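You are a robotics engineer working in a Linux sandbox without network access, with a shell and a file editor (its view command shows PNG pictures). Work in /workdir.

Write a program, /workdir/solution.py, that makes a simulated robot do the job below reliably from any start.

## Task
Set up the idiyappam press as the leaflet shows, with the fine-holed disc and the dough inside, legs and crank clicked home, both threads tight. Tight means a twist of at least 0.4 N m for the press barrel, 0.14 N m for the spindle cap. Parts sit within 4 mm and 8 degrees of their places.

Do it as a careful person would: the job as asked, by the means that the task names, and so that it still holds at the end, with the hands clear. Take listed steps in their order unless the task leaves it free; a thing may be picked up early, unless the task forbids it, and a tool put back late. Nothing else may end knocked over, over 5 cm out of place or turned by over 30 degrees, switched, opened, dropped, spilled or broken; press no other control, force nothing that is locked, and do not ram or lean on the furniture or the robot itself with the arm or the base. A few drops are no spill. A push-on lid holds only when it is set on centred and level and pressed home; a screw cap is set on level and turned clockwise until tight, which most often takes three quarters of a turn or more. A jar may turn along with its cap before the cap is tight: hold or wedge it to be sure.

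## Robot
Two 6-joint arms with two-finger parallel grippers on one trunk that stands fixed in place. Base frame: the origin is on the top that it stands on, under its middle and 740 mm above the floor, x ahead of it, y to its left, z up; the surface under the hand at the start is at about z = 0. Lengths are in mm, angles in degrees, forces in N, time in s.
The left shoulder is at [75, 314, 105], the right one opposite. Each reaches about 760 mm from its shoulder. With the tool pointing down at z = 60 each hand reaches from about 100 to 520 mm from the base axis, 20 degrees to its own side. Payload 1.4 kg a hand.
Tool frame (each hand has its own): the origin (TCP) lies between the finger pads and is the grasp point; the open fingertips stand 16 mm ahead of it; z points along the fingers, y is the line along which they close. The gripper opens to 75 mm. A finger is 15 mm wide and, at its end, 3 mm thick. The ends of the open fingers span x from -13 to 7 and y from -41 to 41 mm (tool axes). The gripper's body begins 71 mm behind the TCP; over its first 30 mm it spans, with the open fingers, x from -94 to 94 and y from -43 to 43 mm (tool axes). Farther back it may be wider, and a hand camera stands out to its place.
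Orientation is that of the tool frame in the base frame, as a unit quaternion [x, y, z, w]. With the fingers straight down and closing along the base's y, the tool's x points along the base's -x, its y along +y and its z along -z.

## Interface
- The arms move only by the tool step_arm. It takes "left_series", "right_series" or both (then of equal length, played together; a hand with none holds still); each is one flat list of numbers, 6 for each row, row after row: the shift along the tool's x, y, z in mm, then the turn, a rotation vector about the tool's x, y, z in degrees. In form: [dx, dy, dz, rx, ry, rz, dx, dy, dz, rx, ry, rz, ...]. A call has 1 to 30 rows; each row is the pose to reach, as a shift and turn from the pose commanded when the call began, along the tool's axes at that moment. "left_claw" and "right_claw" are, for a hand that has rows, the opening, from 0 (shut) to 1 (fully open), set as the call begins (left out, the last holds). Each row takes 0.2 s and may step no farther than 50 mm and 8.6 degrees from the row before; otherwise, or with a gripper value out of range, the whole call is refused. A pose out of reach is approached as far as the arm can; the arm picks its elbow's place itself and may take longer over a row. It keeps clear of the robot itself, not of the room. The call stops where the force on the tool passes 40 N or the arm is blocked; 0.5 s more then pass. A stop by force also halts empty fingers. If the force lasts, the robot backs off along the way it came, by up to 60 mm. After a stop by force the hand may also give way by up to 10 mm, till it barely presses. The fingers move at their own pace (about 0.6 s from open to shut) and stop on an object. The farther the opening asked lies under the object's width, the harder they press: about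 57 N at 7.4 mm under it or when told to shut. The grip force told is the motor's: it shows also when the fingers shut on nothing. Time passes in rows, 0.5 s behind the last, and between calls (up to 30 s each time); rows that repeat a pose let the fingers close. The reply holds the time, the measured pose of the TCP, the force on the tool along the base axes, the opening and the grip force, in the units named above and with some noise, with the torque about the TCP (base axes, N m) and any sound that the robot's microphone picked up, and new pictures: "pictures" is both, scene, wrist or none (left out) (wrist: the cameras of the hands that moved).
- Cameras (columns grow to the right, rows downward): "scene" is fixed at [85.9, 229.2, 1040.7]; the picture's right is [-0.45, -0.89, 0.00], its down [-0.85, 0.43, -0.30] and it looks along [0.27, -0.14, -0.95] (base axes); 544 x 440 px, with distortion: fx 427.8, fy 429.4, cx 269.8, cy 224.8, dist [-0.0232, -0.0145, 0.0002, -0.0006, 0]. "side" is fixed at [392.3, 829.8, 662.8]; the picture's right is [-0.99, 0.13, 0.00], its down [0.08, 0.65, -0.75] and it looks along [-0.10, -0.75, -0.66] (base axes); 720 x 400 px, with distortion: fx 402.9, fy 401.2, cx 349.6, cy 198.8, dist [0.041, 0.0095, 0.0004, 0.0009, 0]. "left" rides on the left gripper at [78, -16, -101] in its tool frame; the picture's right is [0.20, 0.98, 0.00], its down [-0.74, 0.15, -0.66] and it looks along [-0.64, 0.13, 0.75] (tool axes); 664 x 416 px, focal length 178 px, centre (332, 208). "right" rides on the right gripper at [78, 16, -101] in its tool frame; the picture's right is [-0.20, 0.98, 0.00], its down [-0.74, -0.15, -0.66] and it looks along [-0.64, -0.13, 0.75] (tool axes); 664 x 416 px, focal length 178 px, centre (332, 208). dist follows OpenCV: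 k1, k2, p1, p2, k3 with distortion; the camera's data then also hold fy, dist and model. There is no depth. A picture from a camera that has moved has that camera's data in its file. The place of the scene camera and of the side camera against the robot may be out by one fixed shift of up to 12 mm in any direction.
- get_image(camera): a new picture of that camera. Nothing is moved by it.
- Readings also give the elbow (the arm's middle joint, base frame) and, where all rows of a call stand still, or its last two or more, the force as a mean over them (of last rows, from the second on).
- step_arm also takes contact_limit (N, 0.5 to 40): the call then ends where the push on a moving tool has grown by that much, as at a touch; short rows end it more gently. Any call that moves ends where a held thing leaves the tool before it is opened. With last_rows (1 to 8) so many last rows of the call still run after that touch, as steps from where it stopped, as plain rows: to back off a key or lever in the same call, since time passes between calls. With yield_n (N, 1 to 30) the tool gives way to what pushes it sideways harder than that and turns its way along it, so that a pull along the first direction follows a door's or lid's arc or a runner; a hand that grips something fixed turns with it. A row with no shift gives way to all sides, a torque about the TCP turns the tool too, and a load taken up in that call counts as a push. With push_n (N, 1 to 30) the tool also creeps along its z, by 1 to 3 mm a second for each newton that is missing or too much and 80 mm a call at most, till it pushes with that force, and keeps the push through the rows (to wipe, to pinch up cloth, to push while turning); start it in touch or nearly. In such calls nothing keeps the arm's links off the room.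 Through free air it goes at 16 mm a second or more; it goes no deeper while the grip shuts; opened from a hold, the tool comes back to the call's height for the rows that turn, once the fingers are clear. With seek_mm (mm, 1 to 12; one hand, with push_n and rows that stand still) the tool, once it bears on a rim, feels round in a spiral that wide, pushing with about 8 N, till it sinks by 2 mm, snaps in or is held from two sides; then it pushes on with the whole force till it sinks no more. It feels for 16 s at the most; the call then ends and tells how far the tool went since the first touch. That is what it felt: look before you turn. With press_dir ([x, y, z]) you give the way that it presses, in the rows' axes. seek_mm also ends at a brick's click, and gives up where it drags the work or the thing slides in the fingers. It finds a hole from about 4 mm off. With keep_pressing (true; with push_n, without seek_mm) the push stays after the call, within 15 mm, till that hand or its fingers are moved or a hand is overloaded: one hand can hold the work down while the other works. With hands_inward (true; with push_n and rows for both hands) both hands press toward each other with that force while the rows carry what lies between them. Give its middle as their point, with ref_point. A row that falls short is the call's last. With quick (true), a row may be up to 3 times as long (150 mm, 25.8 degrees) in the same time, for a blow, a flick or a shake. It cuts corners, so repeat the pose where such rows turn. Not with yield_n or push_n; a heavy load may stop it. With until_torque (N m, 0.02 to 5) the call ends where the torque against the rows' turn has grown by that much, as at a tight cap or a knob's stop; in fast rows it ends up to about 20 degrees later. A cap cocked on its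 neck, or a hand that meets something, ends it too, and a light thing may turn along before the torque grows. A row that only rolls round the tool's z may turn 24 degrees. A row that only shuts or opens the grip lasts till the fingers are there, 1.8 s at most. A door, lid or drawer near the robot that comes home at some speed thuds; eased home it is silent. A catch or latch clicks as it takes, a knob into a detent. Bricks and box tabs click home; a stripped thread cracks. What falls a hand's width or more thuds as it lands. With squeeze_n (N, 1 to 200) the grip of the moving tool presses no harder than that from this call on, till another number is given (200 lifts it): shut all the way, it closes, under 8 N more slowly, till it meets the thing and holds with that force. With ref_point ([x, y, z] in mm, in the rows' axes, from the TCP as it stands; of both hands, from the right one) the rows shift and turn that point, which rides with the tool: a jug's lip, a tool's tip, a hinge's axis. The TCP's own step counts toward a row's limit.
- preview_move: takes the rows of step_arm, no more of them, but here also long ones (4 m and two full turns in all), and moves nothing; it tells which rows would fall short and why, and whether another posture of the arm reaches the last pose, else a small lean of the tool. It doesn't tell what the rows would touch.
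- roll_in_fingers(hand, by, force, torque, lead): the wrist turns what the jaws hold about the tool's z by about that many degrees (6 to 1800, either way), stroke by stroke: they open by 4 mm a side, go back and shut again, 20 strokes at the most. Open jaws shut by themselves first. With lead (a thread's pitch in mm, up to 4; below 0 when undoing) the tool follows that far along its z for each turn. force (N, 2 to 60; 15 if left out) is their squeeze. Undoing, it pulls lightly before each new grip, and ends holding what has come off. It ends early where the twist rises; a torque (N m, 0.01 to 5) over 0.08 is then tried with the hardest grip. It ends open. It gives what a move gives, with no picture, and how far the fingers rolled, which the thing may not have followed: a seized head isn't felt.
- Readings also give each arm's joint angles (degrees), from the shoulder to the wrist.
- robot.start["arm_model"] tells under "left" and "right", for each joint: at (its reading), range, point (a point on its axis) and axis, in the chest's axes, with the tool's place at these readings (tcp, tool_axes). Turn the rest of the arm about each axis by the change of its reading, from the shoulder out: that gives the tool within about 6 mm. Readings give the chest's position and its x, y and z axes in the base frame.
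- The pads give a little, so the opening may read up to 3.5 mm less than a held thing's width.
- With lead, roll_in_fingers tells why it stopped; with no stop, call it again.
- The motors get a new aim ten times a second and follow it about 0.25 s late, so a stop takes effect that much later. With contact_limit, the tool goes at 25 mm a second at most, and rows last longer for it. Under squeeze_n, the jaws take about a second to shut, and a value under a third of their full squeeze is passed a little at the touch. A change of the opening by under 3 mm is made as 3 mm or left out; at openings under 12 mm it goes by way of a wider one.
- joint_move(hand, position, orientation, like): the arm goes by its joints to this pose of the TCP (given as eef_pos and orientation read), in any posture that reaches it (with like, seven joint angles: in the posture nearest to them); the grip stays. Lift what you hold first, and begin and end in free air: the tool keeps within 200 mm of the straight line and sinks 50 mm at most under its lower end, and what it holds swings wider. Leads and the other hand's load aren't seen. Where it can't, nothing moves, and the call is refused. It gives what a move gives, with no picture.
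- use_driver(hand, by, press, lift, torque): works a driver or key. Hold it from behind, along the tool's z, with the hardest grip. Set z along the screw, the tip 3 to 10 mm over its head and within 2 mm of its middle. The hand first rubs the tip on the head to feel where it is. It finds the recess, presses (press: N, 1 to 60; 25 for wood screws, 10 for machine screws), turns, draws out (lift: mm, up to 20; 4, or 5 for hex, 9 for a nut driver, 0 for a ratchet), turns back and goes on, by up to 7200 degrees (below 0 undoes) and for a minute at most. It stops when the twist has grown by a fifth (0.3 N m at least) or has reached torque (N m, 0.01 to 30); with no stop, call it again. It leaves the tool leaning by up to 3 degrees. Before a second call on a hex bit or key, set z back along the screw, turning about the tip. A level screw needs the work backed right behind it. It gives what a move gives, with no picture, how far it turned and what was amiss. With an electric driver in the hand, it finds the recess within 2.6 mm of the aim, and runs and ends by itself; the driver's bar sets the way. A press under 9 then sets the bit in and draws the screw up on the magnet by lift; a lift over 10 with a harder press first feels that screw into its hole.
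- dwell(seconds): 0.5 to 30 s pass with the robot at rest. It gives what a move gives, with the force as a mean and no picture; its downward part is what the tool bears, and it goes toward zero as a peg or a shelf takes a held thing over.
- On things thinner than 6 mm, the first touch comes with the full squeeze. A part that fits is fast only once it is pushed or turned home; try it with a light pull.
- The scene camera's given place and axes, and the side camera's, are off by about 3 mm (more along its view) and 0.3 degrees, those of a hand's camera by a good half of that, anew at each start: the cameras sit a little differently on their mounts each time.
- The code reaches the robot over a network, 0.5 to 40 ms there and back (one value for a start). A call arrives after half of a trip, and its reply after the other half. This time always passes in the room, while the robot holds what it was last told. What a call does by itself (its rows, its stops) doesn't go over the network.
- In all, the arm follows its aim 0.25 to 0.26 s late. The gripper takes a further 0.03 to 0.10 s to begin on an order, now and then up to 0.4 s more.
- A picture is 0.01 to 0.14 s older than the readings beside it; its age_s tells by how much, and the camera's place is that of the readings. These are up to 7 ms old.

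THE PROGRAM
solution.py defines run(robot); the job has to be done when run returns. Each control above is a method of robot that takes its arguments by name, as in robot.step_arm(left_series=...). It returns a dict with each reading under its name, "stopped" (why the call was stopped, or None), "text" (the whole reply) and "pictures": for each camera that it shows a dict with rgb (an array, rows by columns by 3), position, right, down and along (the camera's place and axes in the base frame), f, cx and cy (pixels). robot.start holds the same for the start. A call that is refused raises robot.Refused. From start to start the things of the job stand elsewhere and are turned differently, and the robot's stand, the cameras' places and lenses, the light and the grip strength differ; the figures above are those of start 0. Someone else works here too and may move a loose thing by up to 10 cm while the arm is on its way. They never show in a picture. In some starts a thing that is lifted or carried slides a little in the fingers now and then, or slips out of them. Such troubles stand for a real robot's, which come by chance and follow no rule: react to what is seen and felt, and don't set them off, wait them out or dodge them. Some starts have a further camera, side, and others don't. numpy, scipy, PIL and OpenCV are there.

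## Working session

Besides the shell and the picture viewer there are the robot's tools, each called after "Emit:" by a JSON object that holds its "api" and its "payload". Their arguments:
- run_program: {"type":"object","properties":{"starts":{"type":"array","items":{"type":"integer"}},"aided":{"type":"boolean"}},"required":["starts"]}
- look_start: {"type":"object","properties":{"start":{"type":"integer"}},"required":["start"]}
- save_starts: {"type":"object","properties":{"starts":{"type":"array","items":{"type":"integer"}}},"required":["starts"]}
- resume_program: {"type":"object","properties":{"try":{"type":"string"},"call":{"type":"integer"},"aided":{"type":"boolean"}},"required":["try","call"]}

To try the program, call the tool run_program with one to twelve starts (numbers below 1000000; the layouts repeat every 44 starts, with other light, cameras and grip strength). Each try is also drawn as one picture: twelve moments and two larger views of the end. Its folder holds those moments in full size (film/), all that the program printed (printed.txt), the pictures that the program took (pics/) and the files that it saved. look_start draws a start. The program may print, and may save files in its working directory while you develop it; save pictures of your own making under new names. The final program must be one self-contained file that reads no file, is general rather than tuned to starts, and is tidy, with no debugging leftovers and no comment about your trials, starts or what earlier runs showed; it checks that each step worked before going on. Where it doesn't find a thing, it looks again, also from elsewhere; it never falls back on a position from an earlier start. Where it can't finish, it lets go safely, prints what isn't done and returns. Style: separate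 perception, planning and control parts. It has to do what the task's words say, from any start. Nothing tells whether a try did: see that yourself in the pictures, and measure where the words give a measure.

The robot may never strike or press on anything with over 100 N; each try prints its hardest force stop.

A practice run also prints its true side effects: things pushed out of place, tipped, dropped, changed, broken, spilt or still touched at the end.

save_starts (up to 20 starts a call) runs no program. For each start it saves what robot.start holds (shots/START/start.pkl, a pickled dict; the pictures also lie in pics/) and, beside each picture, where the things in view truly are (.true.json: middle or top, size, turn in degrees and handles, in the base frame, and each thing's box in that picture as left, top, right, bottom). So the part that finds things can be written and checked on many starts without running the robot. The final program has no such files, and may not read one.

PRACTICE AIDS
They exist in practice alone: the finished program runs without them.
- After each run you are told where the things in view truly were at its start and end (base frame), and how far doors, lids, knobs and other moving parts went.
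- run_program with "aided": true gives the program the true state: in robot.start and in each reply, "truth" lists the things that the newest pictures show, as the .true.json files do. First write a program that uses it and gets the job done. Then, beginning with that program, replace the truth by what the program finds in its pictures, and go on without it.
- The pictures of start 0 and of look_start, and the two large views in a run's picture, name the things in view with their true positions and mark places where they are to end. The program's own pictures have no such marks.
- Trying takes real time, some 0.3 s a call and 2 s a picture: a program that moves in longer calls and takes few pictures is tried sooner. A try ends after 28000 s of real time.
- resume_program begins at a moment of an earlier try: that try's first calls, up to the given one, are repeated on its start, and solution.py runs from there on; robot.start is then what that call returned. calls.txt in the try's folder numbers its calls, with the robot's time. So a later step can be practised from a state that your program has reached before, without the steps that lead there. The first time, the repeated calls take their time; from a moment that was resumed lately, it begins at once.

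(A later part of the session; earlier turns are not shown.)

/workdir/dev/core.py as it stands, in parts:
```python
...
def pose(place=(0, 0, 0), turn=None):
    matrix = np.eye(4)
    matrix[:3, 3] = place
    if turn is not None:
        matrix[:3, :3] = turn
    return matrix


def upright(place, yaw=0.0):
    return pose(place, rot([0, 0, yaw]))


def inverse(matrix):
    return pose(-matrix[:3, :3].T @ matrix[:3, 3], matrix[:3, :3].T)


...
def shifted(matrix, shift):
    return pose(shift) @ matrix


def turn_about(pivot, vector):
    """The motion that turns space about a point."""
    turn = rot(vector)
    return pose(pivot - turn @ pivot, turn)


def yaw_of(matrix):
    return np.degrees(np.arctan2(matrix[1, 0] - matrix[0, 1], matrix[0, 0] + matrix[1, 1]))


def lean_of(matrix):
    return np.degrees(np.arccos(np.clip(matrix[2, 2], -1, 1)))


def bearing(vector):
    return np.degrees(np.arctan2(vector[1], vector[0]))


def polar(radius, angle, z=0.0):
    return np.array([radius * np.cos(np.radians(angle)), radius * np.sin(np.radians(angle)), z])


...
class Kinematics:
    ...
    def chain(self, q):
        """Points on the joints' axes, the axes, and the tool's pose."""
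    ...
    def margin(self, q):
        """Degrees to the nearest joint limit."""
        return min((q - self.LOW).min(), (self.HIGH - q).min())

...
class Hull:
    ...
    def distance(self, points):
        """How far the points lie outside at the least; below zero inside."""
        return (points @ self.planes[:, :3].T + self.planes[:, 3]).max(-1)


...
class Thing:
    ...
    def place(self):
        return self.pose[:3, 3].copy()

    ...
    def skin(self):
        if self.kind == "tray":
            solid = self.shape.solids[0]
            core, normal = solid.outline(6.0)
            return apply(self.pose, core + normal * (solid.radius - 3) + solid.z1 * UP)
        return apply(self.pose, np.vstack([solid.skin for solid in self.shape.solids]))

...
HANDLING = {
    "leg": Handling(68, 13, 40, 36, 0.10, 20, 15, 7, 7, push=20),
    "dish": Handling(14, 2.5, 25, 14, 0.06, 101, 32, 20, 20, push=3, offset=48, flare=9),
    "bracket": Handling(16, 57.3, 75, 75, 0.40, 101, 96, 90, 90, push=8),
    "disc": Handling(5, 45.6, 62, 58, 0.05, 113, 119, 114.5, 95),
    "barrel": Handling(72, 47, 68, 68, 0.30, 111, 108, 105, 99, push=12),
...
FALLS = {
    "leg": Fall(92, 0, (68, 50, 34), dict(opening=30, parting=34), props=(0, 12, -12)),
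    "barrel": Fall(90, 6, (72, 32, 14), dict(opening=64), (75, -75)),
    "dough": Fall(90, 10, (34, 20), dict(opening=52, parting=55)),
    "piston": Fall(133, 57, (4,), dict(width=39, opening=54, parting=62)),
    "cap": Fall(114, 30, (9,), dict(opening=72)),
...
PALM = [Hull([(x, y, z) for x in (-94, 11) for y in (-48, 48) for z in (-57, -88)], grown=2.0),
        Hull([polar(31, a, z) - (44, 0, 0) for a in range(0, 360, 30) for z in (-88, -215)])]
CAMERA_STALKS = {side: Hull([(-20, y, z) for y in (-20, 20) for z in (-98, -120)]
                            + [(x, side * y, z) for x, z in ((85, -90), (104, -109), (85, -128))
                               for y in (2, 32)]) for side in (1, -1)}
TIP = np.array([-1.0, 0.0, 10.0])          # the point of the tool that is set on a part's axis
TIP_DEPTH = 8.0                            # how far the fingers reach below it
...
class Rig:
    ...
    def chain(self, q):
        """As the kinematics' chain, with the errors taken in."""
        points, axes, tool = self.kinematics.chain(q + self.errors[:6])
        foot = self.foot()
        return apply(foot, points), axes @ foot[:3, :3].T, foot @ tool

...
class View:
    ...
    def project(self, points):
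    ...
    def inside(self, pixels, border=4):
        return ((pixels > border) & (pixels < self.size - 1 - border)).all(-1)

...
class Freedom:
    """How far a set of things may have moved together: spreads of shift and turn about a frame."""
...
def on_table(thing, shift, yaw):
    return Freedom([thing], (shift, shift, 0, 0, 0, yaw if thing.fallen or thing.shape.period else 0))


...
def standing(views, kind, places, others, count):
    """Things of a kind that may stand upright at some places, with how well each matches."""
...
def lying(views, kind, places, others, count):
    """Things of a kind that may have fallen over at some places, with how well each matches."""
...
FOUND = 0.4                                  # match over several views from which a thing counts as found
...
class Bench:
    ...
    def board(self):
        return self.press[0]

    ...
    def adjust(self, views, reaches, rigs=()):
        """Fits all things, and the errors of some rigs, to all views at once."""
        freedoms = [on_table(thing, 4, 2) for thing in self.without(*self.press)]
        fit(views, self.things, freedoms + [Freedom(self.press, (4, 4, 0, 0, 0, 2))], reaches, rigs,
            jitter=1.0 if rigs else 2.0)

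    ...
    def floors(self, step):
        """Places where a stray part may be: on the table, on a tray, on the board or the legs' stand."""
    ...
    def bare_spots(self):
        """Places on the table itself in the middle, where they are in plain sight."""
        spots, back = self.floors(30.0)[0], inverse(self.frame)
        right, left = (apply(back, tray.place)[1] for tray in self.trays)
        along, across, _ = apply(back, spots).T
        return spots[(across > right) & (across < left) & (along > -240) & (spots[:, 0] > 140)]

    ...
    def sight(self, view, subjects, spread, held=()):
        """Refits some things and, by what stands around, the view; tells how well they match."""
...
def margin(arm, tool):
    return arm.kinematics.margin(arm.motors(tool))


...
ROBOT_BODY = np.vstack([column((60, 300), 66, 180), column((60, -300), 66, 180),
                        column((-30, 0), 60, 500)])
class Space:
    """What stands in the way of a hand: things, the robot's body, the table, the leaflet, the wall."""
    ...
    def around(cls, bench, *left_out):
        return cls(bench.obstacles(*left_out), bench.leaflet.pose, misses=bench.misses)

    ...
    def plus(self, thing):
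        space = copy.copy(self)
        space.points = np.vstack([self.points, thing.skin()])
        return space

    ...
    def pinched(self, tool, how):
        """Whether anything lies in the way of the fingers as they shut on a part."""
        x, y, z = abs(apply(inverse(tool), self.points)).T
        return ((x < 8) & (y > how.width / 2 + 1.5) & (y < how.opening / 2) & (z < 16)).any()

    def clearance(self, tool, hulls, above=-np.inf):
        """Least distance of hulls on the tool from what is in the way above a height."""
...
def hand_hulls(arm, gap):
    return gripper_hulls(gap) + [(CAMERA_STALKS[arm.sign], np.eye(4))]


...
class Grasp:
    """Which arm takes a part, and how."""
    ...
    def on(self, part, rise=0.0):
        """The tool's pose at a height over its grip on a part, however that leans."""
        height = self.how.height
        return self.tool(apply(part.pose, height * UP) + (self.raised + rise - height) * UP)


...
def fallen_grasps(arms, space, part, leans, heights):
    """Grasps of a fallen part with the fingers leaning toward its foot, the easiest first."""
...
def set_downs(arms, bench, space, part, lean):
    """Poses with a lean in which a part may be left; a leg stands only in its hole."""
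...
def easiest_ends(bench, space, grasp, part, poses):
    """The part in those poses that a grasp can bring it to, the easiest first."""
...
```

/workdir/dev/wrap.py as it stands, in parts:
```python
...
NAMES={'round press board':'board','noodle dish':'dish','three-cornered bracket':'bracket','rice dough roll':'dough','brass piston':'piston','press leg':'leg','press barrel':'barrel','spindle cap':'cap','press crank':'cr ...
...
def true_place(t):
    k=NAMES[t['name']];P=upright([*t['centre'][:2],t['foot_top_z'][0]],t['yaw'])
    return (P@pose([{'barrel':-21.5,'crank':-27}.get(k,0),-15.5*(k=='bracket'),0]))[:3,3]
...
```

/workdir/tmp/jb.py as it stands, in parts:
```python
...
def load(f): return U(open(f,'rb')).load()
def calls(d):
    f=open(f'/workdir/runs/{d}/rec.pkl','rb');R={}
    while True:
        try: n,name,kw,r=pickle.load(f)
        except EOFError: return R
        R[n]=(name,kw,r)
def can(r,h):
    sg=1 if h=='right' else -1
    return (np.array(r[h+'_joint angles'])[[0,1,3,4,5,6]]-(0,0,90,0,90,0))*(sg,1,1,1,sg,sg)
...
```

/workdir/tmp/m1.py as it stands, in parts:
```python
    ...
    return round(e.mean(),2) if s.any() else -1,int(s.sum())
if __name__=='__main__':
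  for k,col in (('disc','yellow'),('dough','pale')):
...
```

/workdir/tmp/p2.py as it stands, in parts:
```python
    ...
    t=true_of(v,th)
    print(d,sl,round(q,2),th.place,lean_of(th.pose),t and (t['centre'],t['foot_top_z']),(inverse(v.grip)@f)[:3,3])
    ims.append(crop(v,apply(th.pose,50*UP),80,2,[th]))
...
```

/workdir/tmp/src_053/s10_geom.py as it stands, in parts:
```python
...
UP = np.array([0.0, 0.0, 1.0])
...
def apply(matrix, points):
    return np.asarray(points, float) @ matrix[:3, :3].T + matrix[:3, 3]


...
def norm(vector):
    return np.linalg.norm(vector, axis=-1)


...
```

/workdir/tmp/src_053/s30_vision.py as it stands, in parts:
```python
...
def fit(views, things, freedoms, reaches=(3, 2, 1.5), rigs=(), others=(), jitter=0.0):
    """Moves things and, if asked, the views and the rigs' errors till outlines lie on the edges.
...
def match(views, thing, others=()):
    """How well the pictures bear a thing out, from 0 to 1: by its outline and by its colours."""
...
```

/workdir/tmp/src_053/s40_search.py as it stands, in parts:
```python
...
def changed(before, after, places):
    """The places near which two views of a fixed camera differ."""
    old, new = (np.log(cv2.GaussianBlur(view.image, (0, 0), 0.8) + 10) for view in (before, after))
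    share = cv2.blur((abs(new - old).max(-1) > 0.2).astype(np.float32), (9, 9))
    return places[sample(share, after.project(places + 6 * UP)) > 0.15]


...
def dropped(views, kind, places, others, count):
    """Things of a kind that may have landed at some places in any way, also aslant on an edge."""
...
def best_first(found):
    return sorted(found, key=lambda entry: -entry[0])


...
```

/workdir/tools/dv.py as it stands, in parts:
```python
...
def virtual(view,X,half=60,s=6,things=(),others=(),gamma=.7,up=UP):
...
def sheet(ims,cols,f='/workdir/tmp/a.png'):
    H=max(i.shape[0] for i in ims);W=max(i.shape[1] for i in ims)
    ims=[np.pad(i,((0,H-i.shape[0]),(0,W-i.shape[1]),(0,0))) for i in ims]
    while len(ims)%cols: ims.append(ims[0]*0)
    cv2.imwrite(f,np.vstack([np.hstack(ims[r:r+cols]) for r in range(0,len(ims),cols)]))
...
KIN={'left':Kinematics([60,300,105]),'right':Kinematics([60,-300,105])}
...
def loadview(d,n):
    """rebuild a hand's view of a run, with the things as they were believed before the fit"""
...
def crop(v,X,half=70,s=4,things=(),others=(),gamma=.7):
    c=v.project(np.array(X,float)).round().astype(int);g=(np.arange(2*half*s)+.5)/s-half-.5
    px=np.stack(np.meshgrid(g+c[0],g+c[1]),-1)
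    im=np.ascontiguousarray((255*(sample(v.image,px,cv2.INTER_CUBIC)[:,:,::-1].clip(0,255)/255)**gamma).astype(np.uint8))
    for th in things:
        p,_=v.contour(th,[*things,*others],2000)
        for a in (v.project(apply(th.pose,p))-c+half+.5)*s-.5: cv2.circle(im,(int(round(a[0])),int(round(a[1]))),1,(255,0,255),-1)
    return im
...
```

```bash
cd /workdir; awk '$1>=92 && $1<=200' runs/055_start806/out.txt | grep -v -E "travel.*(165|230)\. +\].*gap 75" | cut -c1-190 | head -70
```

```text
  92  stock cpu 86.76 missing {}
  92  NEW board@[331.2  88.7  -0. ] err[-0.8 -5.3 -0. ] yaw-0.1 tilt 0.0/0
  92  NEW leg@[451.1 360.2  30.7] err[46.1 -3.8 32.7] yaw0.0 tilt 104.0/101
  92  TIPPED press leg [405.0, 364.0, 17.0] 101 [-2.0, 37.0]
  92  === STEP 0 leg clock 209.8 cpu 86.76
  93  travel left [385.2 357.8  59.5] 2 24 gap 29.7
  94  sight_part 0.43 leg@[451.9 360.5  30.7] err[46.9 -3.5 32.7] yaw-0.0 tilt 104.0/101 trim [ 1.4  1.4 -0.3 -2.5  2.4  1.4]
  95  approach z 47.78 miss [ 0.4  2.7 -0.4] [-0.4  0.1 -0.1] F [0.1 1.1 2.3] gap 29.7
  96  approach z 36.11 miss [-0.1  1.3  1.2] [ 0.  -0.  -0.3] F [-0.4  0.5  0.9] gap 29.7
  97  approach z 24.44 miss [-1.  -2.1 -0.8] [-0.1  0.  -0.4] F [0.7 0.7 1.9] gap 29.7
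  98  sight_part 0.39 leg@[453.2 360.6  30.6] err[48.2 -3.4 32.6] yaw-0.0 tilt 104.0/101 trim [ 0.3  3.  -2.2 -1.   0.5  1. ]
  99  approach z 19.35 miss [-2.3  0.5 -2. ] [0.3 0.2 0.1] F [-0.3 -0.6  2. ] gap 29.7
 100  approach z 14.35 miss [ 0.8 -0.5 -0.2] [ 0.3 -0.1 -0.1] F [-0.2  0.8  1.6] gap 29.7
 101  fingers 0 -> 12.9
 102  PUT DOWN [213.3  24.6   9.9] 92.0
 103  travel left [179.6  82.9  51.6] -60 12 gap 12.9
 104  sight_held 0.43 [-0.4 -1.3 -1.9] [ 1.7  1.  -0.8]
 104  sight_part 0.49 tray@[ 316.9 -216.5    0. ] err[-1.1 -6.5  0. ] yaw0.0 tilt 0.0/0 | tray@[360.6 367.9   0. ] err[-0.4 -5.1  0. ] yaw-0.0 tilt 0.0/0 trim [ 1.9 -0.4 -0.3  2.   3.2  1.4]
 105  approach z 49.9 miss [-0.7  0.9  1. ] [-0.   0.3 -0. ] F [ 3.8 -4.   0.6] gap 12.9
 106  approach z 44.9 miss [-1.   0.8  0.2] [ 0.2 -0.1 -0.2] F [1.9 0.6 0.4] gap 12.9
 107  approach z 39.9 miss [0.6 2.2 0.1] [0.3 0.1 0.3] F [-0.6 -0.9  0.8] gap 12.9
 108  approach z 34.9 miss [-0.8  0.5 -1.6] [ 0.2 -0.1 -0.2] F [1.2 0.7 0.8] gap 12.9
 109  approach z 29.9 miss [ 0.5  0.7 -1.6] [0.2 0.  0.2] F [-0.7 -1.1  1. ] gap 12.9
 110  approach z 24.9 miss [-0.1 -1.  -1.8] [ 0.2 -0.   0.3] F [0.3 0.9 0.5] gap 12.9
 111  approach z 19.9 miss [-0.3  1.4 -1.5] [0.2 0.  0.5] F [ 0.4 -2.2  0.2] gap 12.9
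 112  approach z 12.9 miss [0.5 0.1 2.1] [-0.1 -0.3  0.4] F [-0.2  0.9  3.4] gap 12.9
 113  approach z 9.9 miss [ 0.7 -0.6  5.3] [-0.2 -0.4  0.5] F [-0.4  1.   3.7] gap 12.9
 114  press 0.0 hd -58.77 lag 0.08 miss [ 1.4  0.6 -0.2] z 14.92 F [-0.6 -0.2 -2.4] M -0.02 gap 12.9
 115  fingers 34 -> 33.9
 116  !!! SETBACK the leg had to be put down and must be taken anew
 118  travel left [ 97.2 558.9 239.7] 76 27 gap 33.9
 118  LOOK AGAIN 14
 119  travel left [281.3 364.  165. ] -48 30 gap 74.9
 121  travel left [320.7 393.7 165. ] 20 10 gap 74.9
 123  travel left [381.6 162.5 165. ] -83 26 gap 74.9
 125  travel left [273.3 199.4 165. ] -25 28 gap 74.9
 127  travel left [272.8  89.3 165. ] 25 28 gap 74.9
 129  travel left [346.4 -72.3 165. ] -52 24 gap 74.9
 132  travel left [219.8 -67.  165. ] -66 28 gap 74.9
 134  travel left [ 97.2 558.9 239.7] 76 27 gap 74.9
 135  travel right [ 326.8 -354.   165. ] 60 28 gap 74.9
 137  travel right [ 383.8 -150.   165. ] 84 20 gap 74.9
 139  travel right [ 273.2 -195.8  165. ] -38 18 gap 74.9
 141  travel right [ 231.  -159.1  165. ] 39 28 gap 74.9
 143  travel right [259.2 -95.4 230. ] 46 22 gap 74.9
 145  travel right [268.8  84.3 165. ] 61 28 gap 74.9
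 147  travel right [201.5  77.2 165. ] 5 30 gap 74.9
 149  travel right [ 104.4 -565.7  234.6] -78 24 gap 74.9
 150  stock cpu 99.6 missing {}
 150  NEW board@[331.4  88.6  -0. ] err[-0.6 -5.4 -0. ] yaw-0.1 tilt 0.0/0
 150  TIPPED press leg [191.0, 74.0, 8.0] 92 [-4.0, 21.0]
 150  === STEP 0 leg clock 336.0 cpu 99.6
 151  travel left [178.9  86.1  55.5] -58 42 gap 29.7
 152  sight_part 0.44 leg@[214.7  27.5  10. ] err[ 23.7 -46.5  14. ] yaw0.0 tilt 92.0/92 trim [ 2.7  1.2 -0.6  1.1  3.4  0.3]
 153  approach z 44.02 miss [-1.8 -1.4  1.3] [ 0.1 -0.1 -0.4] F [1.3 1.2 2.4] gap 29.7
 154  > ["left hand out of reach, approached as far as the arm can: row 1 (row 1: the arm would meet the robot's body; short by 6.0 mm and 0.0 degrees)"]
 154  !!! SETBACK a pose was out of reach
 158  travel left [ 97.2 558.9 239.7] 76 27 gap 29.7
 158  LOOK AGAIN 16
 159  travel left [281.4 363.9 165. ] -48 30 gap 74.9
 161  travel left [320.9 393.6 165. ] 20 10 gap 74.9
 163  travel left [297.4 297.3 165. ] 63 22 gap 74.9
 165  travel left [381.7 162.3 165. ] -83 26 gap 74.9
 167  travel left [273.5 199.3 165. ] -25 28 gap 74.9
 169  travel left [273.   89.2 165. ] 25 28 gap 74.9
 171  travel left [346.5 -72.4 165. ] -52 24 gap 74.9
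 174  travel left [219.9 -67.1 165. ] -66 28 gap 74.9
 176  travel left [ 97.2 558.9 239.7] 76 27 gap 74.9
 177  travel right [ 326.9 -354.1  165. ] 60 28 gap 74.9
 179  travel right [ 383.9 -150.1  165. ] 84 20 gap 74.9
```

```bash
cd /workdir; awk '$1>=257 && $1<=400' runs/055_start814/out.txt | grep -v -E "travel.*(165|230)\. +\].*gap 75" | grep -v approach | cut -c1-190 | head -50
```

```text
 257  stock cpu 150.27 missing {}
 257  NEW board@[370.1  69.7  -0. ] err[ 5.1 -5.3 -0. ] yaw0.2 tilt 0.0/0
 257  NEW barrel@[ 362.7 -137.5   28. ] err[-18.4 -35.8  40. ] yaw164.2 tilt 90.0/90
 257  NEW dough@[284.5 -57.4  28.9] err[-18.5   8.6  28.9] yaw-0.0 tilt 97.0/84
 257  TIPPED rice dough roll [303.0, -66.0, 25.0] 84 [0.0, 51.0]
 257  TIPPED press barrel [398.0, -115.0, 23.0] 90 [-12.0, 57.0]
 257  === STEP 6 barrel clock 428.3 cpu 150.28
 258  travel right [ 371.5 -126.6   73. ] 51 0 gap 63.3
 259  sight_part 0.67 barrel@[ 362.5 -138.    28. ] err[-18.6 -36.2  40. ] yaw164.4 tilt 90.0/90 trim [-0.9  2.  -3.2  1.2 -0.5  0.9]
 263  sight_part 0.75 barrel@[ 362.2 -138.3   28.1] err[-18.9 -36.5  40.1] yaw164.4 tilt 90.0/90 trim [ 0.6  2.3 -3.3  1.1  0.8  1. ]
 266  fingers 0 -> 47.6
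 267  PUT DOWN [159.8  44.5  24. ] 90.0
 268  travel right [162.   57.3  68.7] 80 0 gap 47.6
 269  sight_held 0.56 [ 0.  -0.1 -0. ] [-0.1  0.  -0.2]
 269  sight_part 0.62 tray@[ 352.1 -202.4    0. ] err[ 5.1 -5.4  0. ] yaw-0.2 tilt 0.0/0 | tray@[314.6 353.6   0. ] err[ 6.6 -4.4  0. ] yaw-0.7 tilt 0.0/0 trim [-1.9  1.6 -0.4 -2.3  0.3  0.2
 280  press 0.0 hd 79.55 lag -0.1 miss [ 0.3 -1.   0.2] z 24.01 F [ 0.4  1.3 -1.8] M -0.01 gap 47.6
 281  fingers 68 -> 68.6
 282  !!! SETBACK the barrel had to be put down and must be taken anew
 284  travel right [ 121.1 -547.6  229.2] -78 21 gap 68.6
 284  LOOK AGAIN 14
 285  travel left [263.  469.3 165. ] -32 28 gap 74.9
 287  travel left [401.5 331.9 165. ] 65 10 gap 74.9
 289  travel left [301.8 292.9 165. ] -2 28 gap 74.9
 291  travel left [419.7 142.7 165. ] -82 16 gap 74.9
 293  travel left [233.9 140.2 230. ] -43 20 gap 74.9
 295  travel left [312.2  69.9 165. ] 25 28 gap 74.9
 297  travel left [245.2 -35.7 165. ] -61 28 gap 74.9
 299  travel left [126.8 535.1 224.2] 78 20 gap 74.9
 300  travel right [ 296.9 -370.   165. ] 57 28 gap 74.5
 302  travel right [ 297.7 -274.7  165. ] 6 28 gap 74.5
 304  travel right [ 414.5 -168.7  165. ] 79 16 gap 74.5
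 306  travel right [ 251.  -211.3  165. ] -41 20 gap 74.5
 308  travel right [326.8  64.7 165. ] 54 18 gap 74.5
 311  travel right [300.2  70.4 165. ] 57 28 gap 74.5
 313  travel right [182.1 103.7 165. ] 9 30 gap 74.5
 315  travel right [ 121.1 -547.6  229.2] -78 21 gap 74.5
 316  stock cpu 166.02 missing {}
 316  NEW board@[370.2  69.5  -0. ] err[ 5.2 -5.5 -0. ] yaw0.2 tilt 0.0/0
 316  TIPPED rice dough roll [303.0, -66.0, 25.0] 84 [0.0, 51.0]
 316  TIPPED press barrel [181.0, 83.0, 19.0] 90 [-16.0, 53.0]
 316  === STEP 6 barrel clock 562.8 cpu 166.02
 318  travel left [171.4 114.7  69. ] -100 42 gap 63.7
 319  sight_part 0.32 barrel@[159.4  43.5  24.2] err[ -0.5 -43.2  40.2] yaw165.0 tilt 90.0/90 trim [-1.2  3.7 -1.1 -2.7 -2.5 -1.3]
 323  sight_part 0.25 barrel@[159.   45.2  24.1] err[ -0.8 -41.5  40.1] yaw165.1 tilt 90.0/90 trim [-0.6  2.8  0.4 -2.4  0.4  3.1]
 323  !!! SETBACK the barrel is not where it was
 326  travel left [126.8 535.1 224.2] 78 20 gap 63.7
 326  LOOK AGAIN 16
 327  travel left [263.1 469.2 165. ] -32 28 gap 74.9
 329  travel left [401.5 331.7 165. ] 65 10 gap 74.9
 331  travel left [301.9 292.8 165. ] -2 28 gap 74.9
```

```bash
cd /workdir; export OMP_NUM_THREADS=1; python tools/build.py; sed -n 84,150p src/s10_geom.py; cat > tmp/p7.py <<'E'
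import sys;sys.path.insert(0,'tmp')
from jb import *
ims=[]
for n in (319,323):
    v=loadview('055_start814',n);t=[t for t in v.bench.loose if t.kind=='barrel'][0]
    q=v.bench.sight(v,[t],(2,2,.3,0,0,3));print(q)
    ims.append(crop(v,apply(t.pose,40*UP),110,2,[t]))
for d,n,X in (('055_start812',346,(427,-165,20)),('055_start817',491,(413,21,30))):
    b,V,T,S=load(f'runs/{d}/stock{n}.pkl')
    X=np.array(X,float)+b.board.place-true_place([t for t in T if t['name']=='round press board'][0]) if any(t['name']=='round press board' for t in T) else np.array(X,float)
    V=[v for v in V if v.inside(v.project(X),30)]
    for v in sorted(V,key=lambda v:norm(v.eye-X))[:2]: ims.append(virtual(v,X,110,2))
sheet(ims,3)
E
python tmp/p7.py
```

```text
class Kinematics:
    """One arm: base yaw, three parallel pitch joints, wrist yaw and wrist roll."""

    SHOULDER, UPPER_ARM, FOREARM, WRIST = (20, 0, 0), (0, 0, 264), (245, 0, 60), (74, 0, 0)
    TCP = np.array([44.0, 0.0, 166.3])
    FLANGE = rot([0, 90, 0])
    LOW = np.array([-148.0, -88, -66, -88, -88, -118])
    HIGH = np.array([148.0, 118, 85, 88, 88, 118])
    MASSES = (1.4, 1.0, 0.45, 0.35, 0.7)

    def __init__(self, base):
        self.base = np.asarray(base, float)

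    def chain(self, q):
        """Points on the joints' axes, the axes, and the tool's pose."""
        points, axes = [self.base], [UP]
        turn, place = rot([0, 0, q[0]]), self.base
        for link, angle in zip((self.SHOULDER, self.UPPER_ARM, self.FOREARM), q[1:4]):
            place = place + turn @ link
            points.append(place)
            axes.append(turn[:, 1])
            turn = turn @ rot([0, angle, 0])
        place = place + turn @ self.WRIST
        points += [place, place]
        axes.append(-turn[:, 2])
        turn = turn @ rot([0, 0, -q[4]])
        axes.append(turn[:, 0])
        turn = turn @ rot([q[5], 0, 0]) @ self.FLANGE
        return np.array(points), np.array(axes), pose(place + turn @ self.TCP, turn)

    def tool(self, q):
        return self.chain(q)[2]

    def jacobian(self, q, point):
        """Shift (mm) of a point on the tool and turn (degrees) for a degree of each joint."""
        points, axes, _ = self.chain(q)
        return np.vstack([np.radians(np.cross(axes, point - points).T), axes.T])

    def joints(self, tool):
        """Joint angles for a pose; beyond reach the elbow comes out straight, past its limit."""
        wrist = apply(tool, -self.TCP) - self.base
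        yaw = bearing(wrist)
        hand = rot([0, 0, -yaw]) @ tool[:3, :3] @ self.FLANGE.T
        pitch = np.arctan2(-hand[2, 0], hand[0, 0])
        out = np.hypot(*wrist[:2]) - self.SHOULDER[0] - self.WRIST[0] * np.cos(pitch)
        up = wrist[2] + self.WRIST[0] * np.sin(pitch)
        upper, fore, span = self.UPPER_ARM[2], norm(self.FOREARM), np.hypot(out, up)
        bend = np.arccos(np.clip((upper ** 2 + span ** 2 - fore ** 2) / (2 * upper * span), -1, 1))
        shoulder = np.pi / 2 - np.arctan2(up, out) - bend
        forearm = (np.arctan2(self.FOREARM[2], self.FOREARM[0])
                   - np.arctan2(up - upper * np.cos(shoulder), out - upper * np.sin(shoulder)))
        return np.r_[yaw, np.degrees([shoulder, forearm - shoulder, pitch - forearm,
                                      -np.arcsin(np.clip(hand[1, 0], -1, 1)),
                                      np.arctan2(-hand[1, 2], hand[1, 1])])]

    def margin(self, q):
        """Degrees to the nearest joint limit."""
        return min((q - self.LOW).min(), (self.HIGH - q).min())

    def gravity(self, q, load=0.0):
        """Torques (N m) that the arm's weight, and a load (kg) at the TCP, put on the joints."""
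        points, axes, tool = self.chain(q)
        centres = [*(points[1:4] + points[2:5]) / 2, points[4], apply(tool, (-35, 0, -85))]
        weights = [*zip(range(1, 6), self.MASSES, centres), (5, load, tool[:3, 3])]
        lever = np.cross(UP, axes)
        return np.array([sum(-9.81e-3 * mass * (centre - points[j]) @ lever[j]
                             for link, mass, centre in weights if link >= j) for j in range(6)])
0.3172856201481102
0.25206072146683656
```

View /workdir/tmp/a.png

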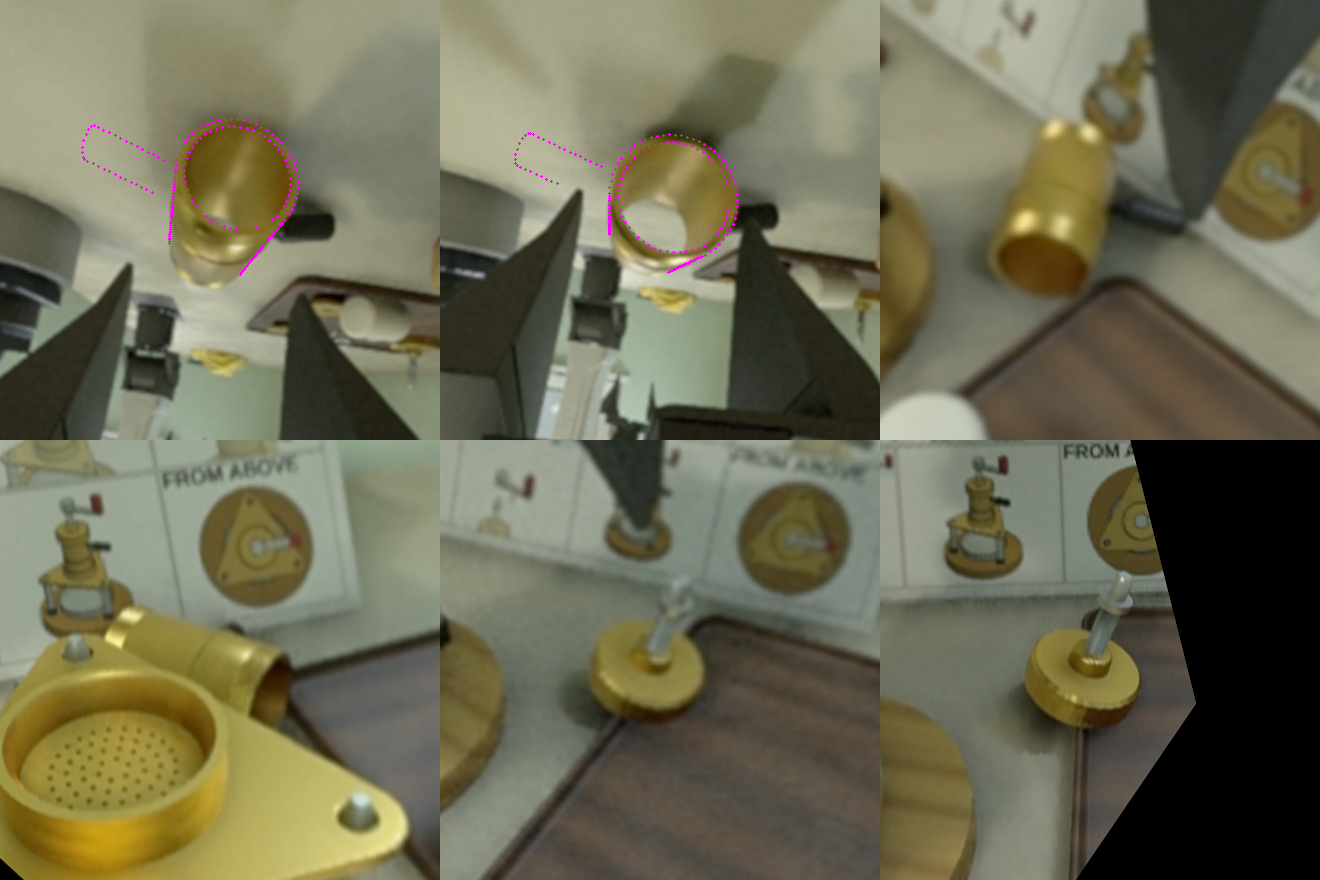

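```bash
cd /workdir; export OMP_NUM_THREADS=1; cat > tmp/p8.py <<'E'
import sys;sys.path.insert(0,'tmp')
from jb import *
R=calls('055_start806');K=KIN['left']
for n in (151,153,154):
    r=R[n][2];q=can(r,'left');P,A,T=K.chain(q)
    print(n,q,'points',P.round().tolist(),'tcp',T[:3,3].round())
    for nm,h in (('palm',PALM[0]),('wrist',PALM[1]),('cam',CAMERA_STALKS[-1])):
        d=h.distance(apply(inverse(T),ROBOT_BODY));print('   ',nm,d.min().round(),ROBOT_BODY[d.argmin()].round())
E
python tmp/p8.py; grep -h "out of reach" runs/0[2345]*/out.txt | grep -v SETBACK | cut -c1-230 | sed 's/.*(row/(row/' | sed 's/[0-9.]\+/N/g' | sort | uniq -c; grep -l "meet the robot" runs/0*/out.txt
```

```text
151 [-55.2 -35.5  60.7  27.1   1.1   0.1] points [[60.0, 300.0, 105.0], [71.0, 284.0, 105.0], [-16.0, 409.0, 320.0], [125.0, 206.0, 270.0], [151.0, 169.0, 211.0], [151.0, 169.0, 211.0]] tcp [186. 113.  53.]
    palm 73.0 [ 93. 243. 120.]
    wrist 73.0 [ 93. 243. 160.]
    cam 12.0 [ 93. 243.  80.]
153 [-56.4 -34.5  63.1  23.4   0.1  -0.2] points [[60.0, 300.0, 105.0], [71.0, 283.0, 105.0], [-12.0, 408.0, 323.0], [123.0, 205.0, 258.0], [148.0, 167.0, 200.0], [148.0, 167.0, 200.0]] tcp [186. 110.  42.]
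    palm 71.0 [ 93. 243. 120.]
    wrist 66.0 [ 93. 243. 160.]
    cam 12.0 [ 93. 243.  60.]
154 [-56.4 -34.5  63.1  23.4   0.1  -0.2] points [[60.0, 300.0, 105.0], [71.0, 283.0, 105.0], [-12.0, 408.0, 323.0], [123.0, 205.0, 258.0], [148.0, 167.0, 200.0], [148.0, 167.0, 200.0]] tcp [186. 110.  42.]
    palm 71.0 [ 93. 243. 120.]
    wrist 66.0 [ 93. 243. 160.]
    cam 12.0 [ 93. 243.  60.]
      2     raise Stopped(reply["stopped"] or "a pose was out of reach")
      1 (row N: joint N at its end (N is at the shoulder); short by N mm and N degrees)']
      6 (row N: the arm would meet the robot's body; short by N mm and N degrees)"]
      1 <run_path>NStopped: a pose was out of reach
runs/007_start0/out.txt
runs/055_start806/out.txt
```

View /workdir/start0/pics/000_side.png

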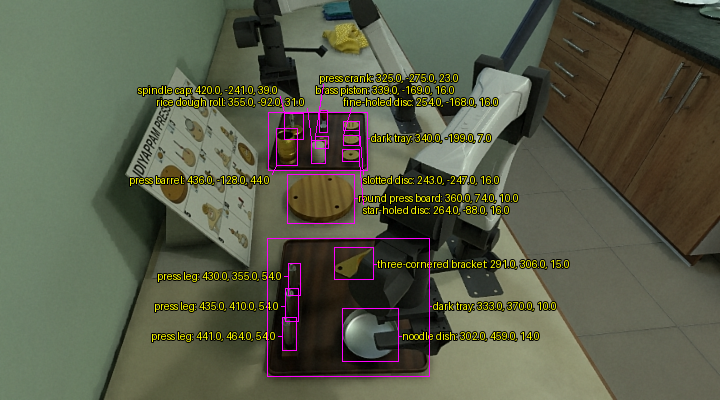

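```bash
cd /workdir; export OMP_NUM_THREADS=1; cat > tmp/p9.py <<'E'
import sys;sys.path.insert(0,'tmp')
from jb import *
import os
out=[]
for d in sorted(glob.glob('runs/0[345]*')):
    d=d.split('/')[1]
    if not os.path.exists(f'runs/{d}/rec.pkl'): continue
    try: R=calls(d)
    except Exception: continue
    best=(999,)
    for n,(name,kw,r) in R.items():
        if name!='step_arm': continue
        h='left' if 'left_series' in kw else 'right'
        p=np.array(r[h+'_eef_pos'])
        if norm(p[:2]-KIN[h].base[:2])>290: continue
        T=pose(p,Rotation.from_quat(r[h+'_orientation']).as_matrix());L=apply(inverse(T),ROBOT_BODY);L=L[norm(L)<260]
        if not len(L): continue
        for nm,hl in (('cam',CAMERA_STALKS[1 if h=='right' else -1]),('palm',PALM[0]),('wrist',PALM[1])):
            x=hl.distance(L).min()
            if x<best[0]: best=(round(x,1),d,n,nm,p.round())
    out.append(best)
for o in sorted(out,key=lambda o:o[0])[:16]: print(o)
E
python tmp/p9.py
```

```text
(np.float64(1.6), '032_start187', 899, 'cam', array([142.,  72.,  33.]))
(np.float64(7.2), '047_start29', 195, 'cam', array([ 239., -194.,   31.]))
(np.float64(7.6), '033_start233', 295, 'cam', array([ 231., -387.,   24.]))
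(np.float64(8.7), '055_start806', 351, 'cam', array([185., 114.,  79.]))
(np.float64(8.8), '041_start29', 192, 'cam', array([ 240., -192.,   31.]))
(np.float64(9.1), '034_start269', 154, 'cam', array([243., 220.,  70.]))
(np.float64(9.7), '043_start115', 197, 'cam', array([190., 177.,  41.]))
(np.float64(10.3), '030_start189', 263, 'cam', array([ 230., -390.,   39.]))
(np.float64(10.4), '043_start71', 303, 'cam', array([190., 178.,  41.]))
(np.float64(10.6), '035_start269', 138, 'cam', array([245., 218.,  35.]))
(np.float64(11.2), '055_start810', 323, 'cam', array([159., 122.,  74.]))
(np.float64(11.8), '052_start717', 200, 'cam', array([ 230., -390.,   60.]))
(np.float64(12.1), '053_start775', 202, 'cam', array([191., 177.,  42.]))
(np.float64(12.6), '039_start320', 101, 'cam', array([147., 103.,  60.]))
(np.float64(12.8), '051_start668', 171, 'cam', array([264., 289.,  65.]))
(np.float64(12.8), '053_start760', 202, 'cam', array([ 237., -389.,   63.]))
```

```bash
cd /workdir; export OMP_NUM_THREADS=1; sed -n 76,100p src/s40_search.py; sed -n 258,328p src/s30_vision.py; cat > tmp/p10.py <<'E'
import sys;sys.path.insert(0,'tmp')
from jb import *
def show(d,n,kind):
    b,V,T,S=load(f'runs/{d}/stock{n}.pkl')
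    fit(V, b.things, [], (6, 4), jitter=2.0);b.adjust(V,(3,2))
    b.loose=[t for t in b.loose if t.kind!=kind and match(V,t,b.things)>FOUND]
    t0=time.process_time()
    for places in [changed(b.first_scene,S,p) for p in b.floors(4.)]:
        print(len(places),[(round(q,2),t.place.round().tolist(),round(lean_of(t.pose)),round(yaw_of(t.pose))) for q,t in best_first(dropped(V,kind,places,b.things,3))[:4]])
    print('cpu',time.process_time()-t0,[(t['centre'],t['tilt'],t['foot_top_z']) for t in T if NAMES.get(t['name'])==kind],b.board.place)
if __name__=='__main__':
    show('055_start817',491,'cap');show('055_start814',257,'barrel');show('055_start812',308,'barrel')
E
python tmp/p10.py
```

```text
def changed(before, after, places):
    """The places near which two views of a fixed camera differ."""
    old, new = (np.log(cv2.GaussianBlur(view.image, (0, 0), 0.8) + 10) for view in (before, after))
    share = cv2.blur((abs(new - old).max(-1) > 0.2).astype(np.float32), (9, 9))
    return places[sample(share, after.project(places + 6 * UP)) > 0.15]


def standing(views, kind, places, others, count):
    """Things of a kind that may stand upright at some places, with how well each matches."""
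    shape, found = SHAPES[kind], []
    core, axis = shape.core()
    measure = functools.partial(likeness, views, core, 1)
    for spot in scan(measure, yaws(0, 1), vacant(places, others) - axis, count):
        poses = [turn_about(apply(spot, axis), rotvec(turn)) @ spot for turn in yaws(shape.period, 6)]
        thing = Thing(kind, max(poses, key=lambda p: likeness(views, shape, 1, p, np.zeros((1, 3)))[0]))
        fit(views, [thing], [on_table(thing, 4, 6)], (3, 2), others=others)
        found.append((match(views, thing, others), thing))
    return found


def lying(views, kind, places, others, count):
    """Things of a kind that may have fallen over at some places, with how well each matches."""
    fall, found = FALLS[kind], []
        pairs = [(view, thing, *view.contour(thing, [*things, *others]))
                 for view in views for thing in things]
        for _ in range(3):
            value = np.concatenate([free.value for free in freedoms] + [view.jitter for view in loose]
                                   + [rig.errors for rig in rigs])
            matrix, gradient = np.diag(prior), -prior * value
            for view, thing, points, tangents in pairs:
                blocks = [(free, free.twists()) for free in freedoms if thing in free.things]
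                blocks += [(view, -view.twists[:, :6])] * (view in loose)
                blocks += [(view.rig, -view.twists)] * (view.rig in rigs)
                if len(points) < 6 or not blocks:
                    continue
                points = apply(thing.pose, points)
                pixels, normals = view.normals(points, tangents @ thing.pose[:3, :3].T)
                offset, clear = view.nearest_edges(pixels, normals, reach)
                weight = clear / (1 + (offset / (0.35 * reach)) ** 2)
                weight *= min(1.0, 40 / len(points)) / (0.3 * reach) ** 2
                rows = view.leverage(points, normals) @ np.hstack([twists for _, twists in blocks])
                index = np.concatenate([slot[owner] for owner, _ in blocks])
                matrix[np.ix_(index, index)] += rows.T @ (rows * weight[:, None])
                gradient[index] += rows.T @ (weight * offset)
            step = np.linalg.solve(matrix, gradient)
            for free in freedoms:
                free.move(step[slot[free]])
            for rig in rigs:
                rig.errors += step[slot[rig]]
            for view in loose:
                view.jitter += step[slot[view]]
            for view in views:
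                view.update()


def best_fit(views, things, trial, options, enough=np.inf):
    """Runs a trial fit for each option, all from the same state; keeps the best, and gives its match."""
    def state():
        return [thing.pose for thing in things], [view.jitter.copy() for view in views]

    def restore(poses, jitters):
        for thing, old in zip(things, poses):
            thing.pose = old
        for view, jitter in zip(views, jitters):
            view.jitter[:] = jitter
            view.update()

    start = state()
    best = -1.0, start
    for option in options:
        restore(*start)
        best = max(best, (trial(option), state()), key=lambda entry: entry[0])
        if best[0] > enough:
            break
    restore(*best[1])
    return best[0]


def match(views, thing, others=()):
    """How well the pictures bear a thing out, from 0 to 1: by its outline and by its colours."""
    edges, colours = [np.zeros(6)], []
    for view in views:
        points, tangents = view.contour(thing, others)
        if len(points) >= 8:
            pixels, normals = view.normals(apply(thing.pose, points), tangents @ thing.pose[:3, :3].T)
            offset, clear = view.nearest_edges(pixels, normals, 1.5)
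            edges.append(clear * np.exp(-0.5 * (offset / 0.7) ** 2))
        for solid in thing.shape.solids:
            if solid.colour:
                points = apply(thing.pose, solid.surface(16))
                seen = view.visible(points, set(others) - {thing})
                colours.append(sample(view.map(solid.colour), view.project(points))[seen] / 255)
    colours = np.concatenate(colours)
    return float(np.concatenate(edges).mean() * (0.3 + 0.7 * (colours.sum() + 1) / (len(colours) + 2)))
1894 [(np.float64(0.35), [421.0, 31.0, 4.0], 4, 0), (np.float64(0.32), [418.0, 32.0, 0.0], 0, 0), (np.float64(0.31), [414.0, 31.0, 32.0], 114, -1), (np.float64(0.28), [384.0, 32.0, 32.0], 114, -3)]
4094 [(np.float64(0.35), [417.0, 29.0, 4.0], 0, 0), (np.float64(0.32), [388.0, 41.0, 36.0], 114, -37), (np.float64(0.3), [391.0, 27.0, 36.0], 114, 5), (np.float64(0.29), [409.0, 28.0, 36.0], 114, -7)]
1469 [(np.float64(0.2), [272.0, 115.0, 20.0], 0, 0), (np.float64(0.19), [334.0, 88.0, 52.0], 114, 154), (np.float64(0.18), [352.0, 93.0, 52.0], 114, 156), (np.float64(0.18), [276.0, 134.0, 20.0], 0, 0)]
cpu 33.948203261 [([413.0, 21.0, 46.0], 19, [4.0, 89.0])] [326.92 159.19  -0.  ]
1385 [(np.float64(0.26), [26.0, 226.0, 24.0], 90, 54), (np.float64(0.2), [430.0, -21.0, 24.0], 90, -20), (np.float64(0.2), [426.0, -51.0, 24.0], 90, -65), (np.float64(0.19), [407.0, -11.0, 24.0], 90, -170)]
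3728 [(np.float64(0.57), [363.0, -137.0, 28.0], 90, 126), (np.float64(0.53), [412.0, -77.0, 28.0], 90, -54), (np.float64(0.47), [364.0, -138.0, 28.0], 90, -23), (np.float64(0.46), [412.0, -76.0, 28.0], 90, 157)]
1429 [(np.float64(0.2), [426.0, -17.0, 44.0], 90, 172), (np.float64(0.17), [419.0, 65.0, 20.0], 0, -87), (np.float64(0.16), [364.0, 185.0, 44.0], 90, -144), (np.float64(0.15), [416.0, 108.0, 44.0], 90, -154)]
cpu 50.43530376599999 [([398.0, -115.0, 23.0], 90, [-12.0, 57.0])] [370.23  69.75  -0.  ]
1495 [(np.float64(0.48), [384.0, -176.0, 24.0], 90, -35), (np.float64(0.31), [340.0, -197.0, 24.0], 90, -46), (np.float64(0.3), [368.0, -175.0, 24.0], 90, -44), (np.float64(0.29), [467.0, -109.0, 24.0], 90, -67)]
3142 [(np.float64(0.23), [342.0, -193.0, 28.0], 90, -59), (np.float64(0.19), [330.0, -223.0, 28.0], 90, -36), (np.float64(0.18), [358.0, -179.0, 28.0], 90, -76), (np.float64(0.16), [339.0, -233.0, 28.0], 90, -42)]
1423 [(np.float64(0.23), [293.0, -153.0, 44.0], 90, 89), (np.float64(0.16), [330.0, -103.0, 20.0], 0, -117), (np.float64(0.16), [333.0, -95.0, 44.0], 90, 177), (np.float64(0.15), [319.0, -108.0, 44.0], 90, 175)]
cpu 50.199009067000006 [([427.0, -165.0, 19.0], 90, [-16.0, 53.0])] [281.66 -88.01  -0.  ]
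```

```bash
cd /workdir; export OMP_NUM_THREADS=1; cat > tmp/p11.py <<'E'
import sys;sys.path.insert(0,'tmp')
from jb import *
def prep(d,n,kind):
    b,V,T,S=load(f'runs/{d}/stock{n}.pkl')
    fit(V, b.things, [], (6, 4), jitter=2.0);b.adjust(V,(3,2))
    b.loose=[t for t in b.loose if t.kind!=kind and match(V,t,b.things)>FOUND]
    return b,V,S
b,V,S=prep('055_start817',491,'cap')
for q,level in standing(V,'cap',changed(b.first_scene,S,b.floors(4.)[1]),b.things,2):
    print(round(q,2),level.place)
    for lean in [np.zeros(3)]+[polar(14,a) for a in range(0,360,60)]:
        t0=time.process_time()
        th=Thing('cap',shifted(turn_about(level.skin().mean(0),lean)@level.pose,norm(lean)*.3*UP))
        fit(V,[th],[Freedom([th],(5,5,5,10,10,6),pose(th.skin().mean(0)))],(8,5,3,2),others=b.things)
        print('   ',lean,round(match(V,th,b.things),2),th.place,round(lean_of(th.pose)),round(time.process_time()-t0,2))
b,V,S=prep('055_start814',257,'barrel')
for q,level in lying(V,'barrel',changed(b.first_scene,S,b.floors(4.)[1]),b.things,4):
    print(round(q,2),level.place,level.pose[:3,0],level.pose[:3,2])
    for r in (150,-150):
        th=Thing('barrel',level.pose@upright((0,0,0),r));fit(V,[th],[on_table(th,6,8)],(5,3,2),others=b.things)
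        print('   ',r,round(match(V,th,b.things),2),th.pose[:3,0])
E
python tmp/p11.py
```

```text
0.35 [417.1   29.31   4.  ]
    [0. 0. 0.] 0.39 [416.23  31.23   7.91] 7 0.24
    [14.  0.  0.] 0.54 [413.36  31.89  12.89] 16 0.24
    [ 7.   12.12  0.  ] 0.42 [414.26  32.08  11.63] 12 0.25
    [-7.   12.12  0.  ] 0.38 [415.32  30.93   7.63] 5 0.25
    [-14.   0.   0.] 0.38 [416.24  30.77   6.56] 4 0.24
    [ -7.   -12.12   0.  ] 0.36 [417.15  31.83   7.88] 8 0.24
    [  7.   -12.12   0.  ] 0.41 [415.13  32.04  10.62] 11 0.25
0.27 [402.71  24.25   4.  ]
    [0. 0. 0.] 0.33 [411.87  26.86   0.11] 4 0.26
    [14.  0.  0.] 0.4 [414.91  32.69   9.54] 21 0.24
    [ 7.   12.12  0.  ] 0.31 [399.23  27.6    7.51] 22 0.25
    [-7.   12.12  0.  ] 0.29 [395.57  21.19   6.06] 21 0.25
    [-14.   0.   0.] 0.29 [407.17  20.68   1.82] 11 0.25
    [ -7.   -12.12   0.  ] 0.38 [416.38  31.13   6.24] 15 0.25
    [  7.   -12.12   0.  ] 0.44 [415.51  32.54   8.83] 22 0.24
0.53 [412.25 -76.87  28.  ] [ 0.75 -0.61 -0.26] [-0.63 -0.77  0.  ]
    150 0.43 [-0.55  0.44  0.71]
    -150 0.5 [-0.75  0.6  -0.26]
0.57 [ 362.51 -137.25   28.  ] [-0.75  0.61 -0.26] [0.64 0.77 0.  ]
    150 0.43 [ 0.55 -0.44  0.71]
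    -150 0.51 [ 0.75 -0.61 -0.26]
0.47 [ 364.11 -138.09   27.95] [ 0.77 -0.59 -0.26] [0.61 0.79 0.  ]
    150 0.58 [-0.75  0.6  -0.26]
    -150 0.39 [-0.55  0.44  0.71]
0.28 [ 347.89 -169.51   27.95] [ 0.82 -0.5  -0.26] [0.52 0.85 0.  ]
    150 0.27 [-0.82  0.5  -0.26]
    -150 0.28 [-0.59  0.39  0.71]
```

```bash
cd /workdir; export OMP_NUM_THREADS=1; cat > tmp/p12.py <<'E'
import sys;sys.path.insert(0,'tmp')
from jb import *
import os
d='055_start812'
j=load(f'runs/{d}/step6.pkl')[1]
if not os.path.exists('tmp/j812.pkl'):
    b,V,T,S=load(f'runs/{d}/stock383.pkl');j.bench=b;pickle.dump(j,open('tmp/j812.pkl','wb'))
j=load('tmp/j812.pkl');b=j.bench;arms=j.arms
part=[t for t in b.loose if t.kind=='barrel'][0];print(part.place,part.pose[:3,2],part.pose[:3,0],b.leaflet.place,yaw_of(b.leaflet.pose))
space=Space.around(b,part);wp=space.plus(part)
lowest_tip = part.skin()[:, 2].min() + TIP_DEPTH + 2.5
for arm,height,way in itertools.product(arms,(72,52,32,14),(1,-1)):
  row=[]
  for lean in range(-42,43,14):
    how = replace(HANDLING[part.kind], height=height, **FALLS[part.kind].grip)
    g=Grasp(arm,how,bearing(-way*part.pose[:3,2]),way*lean,1,0);T=g.on(part)
    H=hand_hulls(arm,how.opening);ft=apply(T,TIP)[2]-TIP_DEPTH+1
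    row.append(f"{margin(arm,T):4.0f}/"+','.join(f'{wp.clearance(T,[h],ft):.0f}' for h in H)+('P' if space.pinched(T,how) else ''))
  if max(float(r[:4]) for r in row)>0: print(arm.name,height,way,' '.join(row))
E
python tmp/p12.py
```

```text
[ 384.94 -176.77   22.94] [0.76 0.65 0.01] [ 0.63 -0.73 -0.25] [474.27 -64.85   0.  ] 0.576998091149973
right 72 -1   52/8,4,12,40,4   60/8,6,21,51,27   38/8,-10,-2,54,55   16/8,-35,-27,27,53  -19/3,-58,-50,1,45  -28/-17,-77,-70,-25,20  -37/-31,-92,-89,-62,-7
right 52 -1   48/8,-1,13,46,-14   61/8,-1,21,53,21   40/8,-1,13,62,56   20/8,-20,-12,43,55   -5/8,-43,-35,16,54  -29/-1,-62,-55,-9,35  -37/-16,-77,-73,-47,8
right 32 -1   44/8,6,26,49,-14   60/8,5,29,52,15   42/8,4,28,56,45   23/8,-5,3,58,58    2/8,-27,-20,31,56  -29/8,-47,-40,6,51  -38/-1,-62,-58,-32,24
right 14 -1   40/8,8,30,51,-15   55/8,8,31,49,15   43/8,8,31,52,41   25/8,8,17,56,60    6/8,-14,-6,44,58  -17/8,-33,-26,19,56  -38/8,-48,-45,-18,37
```

```bash
cd /workdir; export OMP_NUM_THREADS=1; cat > tmp/p13.py <<'E'
import sys;sys.path.insert(0,'tmp')
from jb import *
j=load('tmp/j812.pkl');b=j.bench;arms=j.arms
part=[t for t in b.loose if t.kind=='barrel'][0]
fall=FALLS[part.kind];space=Space.around(b,part)
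steep = range(42, 26, -3), fall.heights[:1]
anyhow = sorted(range(-42, 43, 6), key=abs), fall.heights
print('spots',b.bare_spots()[:,:2].round(0).tolist())
poses=set_downs(arms,b,space,part,fall.lean);print(len(poses),sorted({tuple(apply(p,40*UP)[:2].round(-1).tolist()) for p in poses}))
for g in fallen_grasps(arms,space,part,*anyhow)[:12]:
    E=easiest_ends(b,space,g,part,poses)
    print(g.arm.name,g.how.height,round(g.heading),g.tilt,len(E),[len(fallen_grasps(arms,space,e,*steep)) for e in E][:40])
E
python tmp/p13.py | cut -c1-600
```

```text
spots [[154.0, -336.0], [154.0, -306.0], [154.0, -276.0], [153.0, -246.0], [153.0, -216.0], [153.0, -186.0], [152.0, -156.0], [152.0, -126.0], [152.0, -96.0], [152.0, -66.0], [151.0, -36.0], [151.0, -6.0], [151.0, 24.0], [150.0, 54.0], [150.0, 84.0], [150.0, 114.0], [149.0, 144.0], [183.0, -186.0], [182.0, -156.0], [182.0, -126.0], [182.0, -96.0], [182.0, -66.0], [181.0, -36.0], [181.0, -6.0], [213.0, -185.0], [212.0, -155.0], [211.0, -35.0], [211.0, -5.0], [243.0, -185.0], [241.0, -5.0], [241.0, 25.0], [273.0, -185.0], [271.0, -5.0], [271.0, 25.0], [303.0, -185.0], [301.0, -5.0], [301.0, 25.0
1 [(150.0, -20.0)]
right 14 41 0 1 [0]
right 14 41 6 0 []
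right 14 41 12 0 []
right 14 41 18 0 []
right 14 41 24 0 []
right 32 41 6 1 [0]
right 32 41 12 1 [0]
right 14 41 30 0 []
right 32 41 18 0 []
right 72 41 24 1 [0]
right 32 41 24 0 []
right 72 41 30 1 [0]
```

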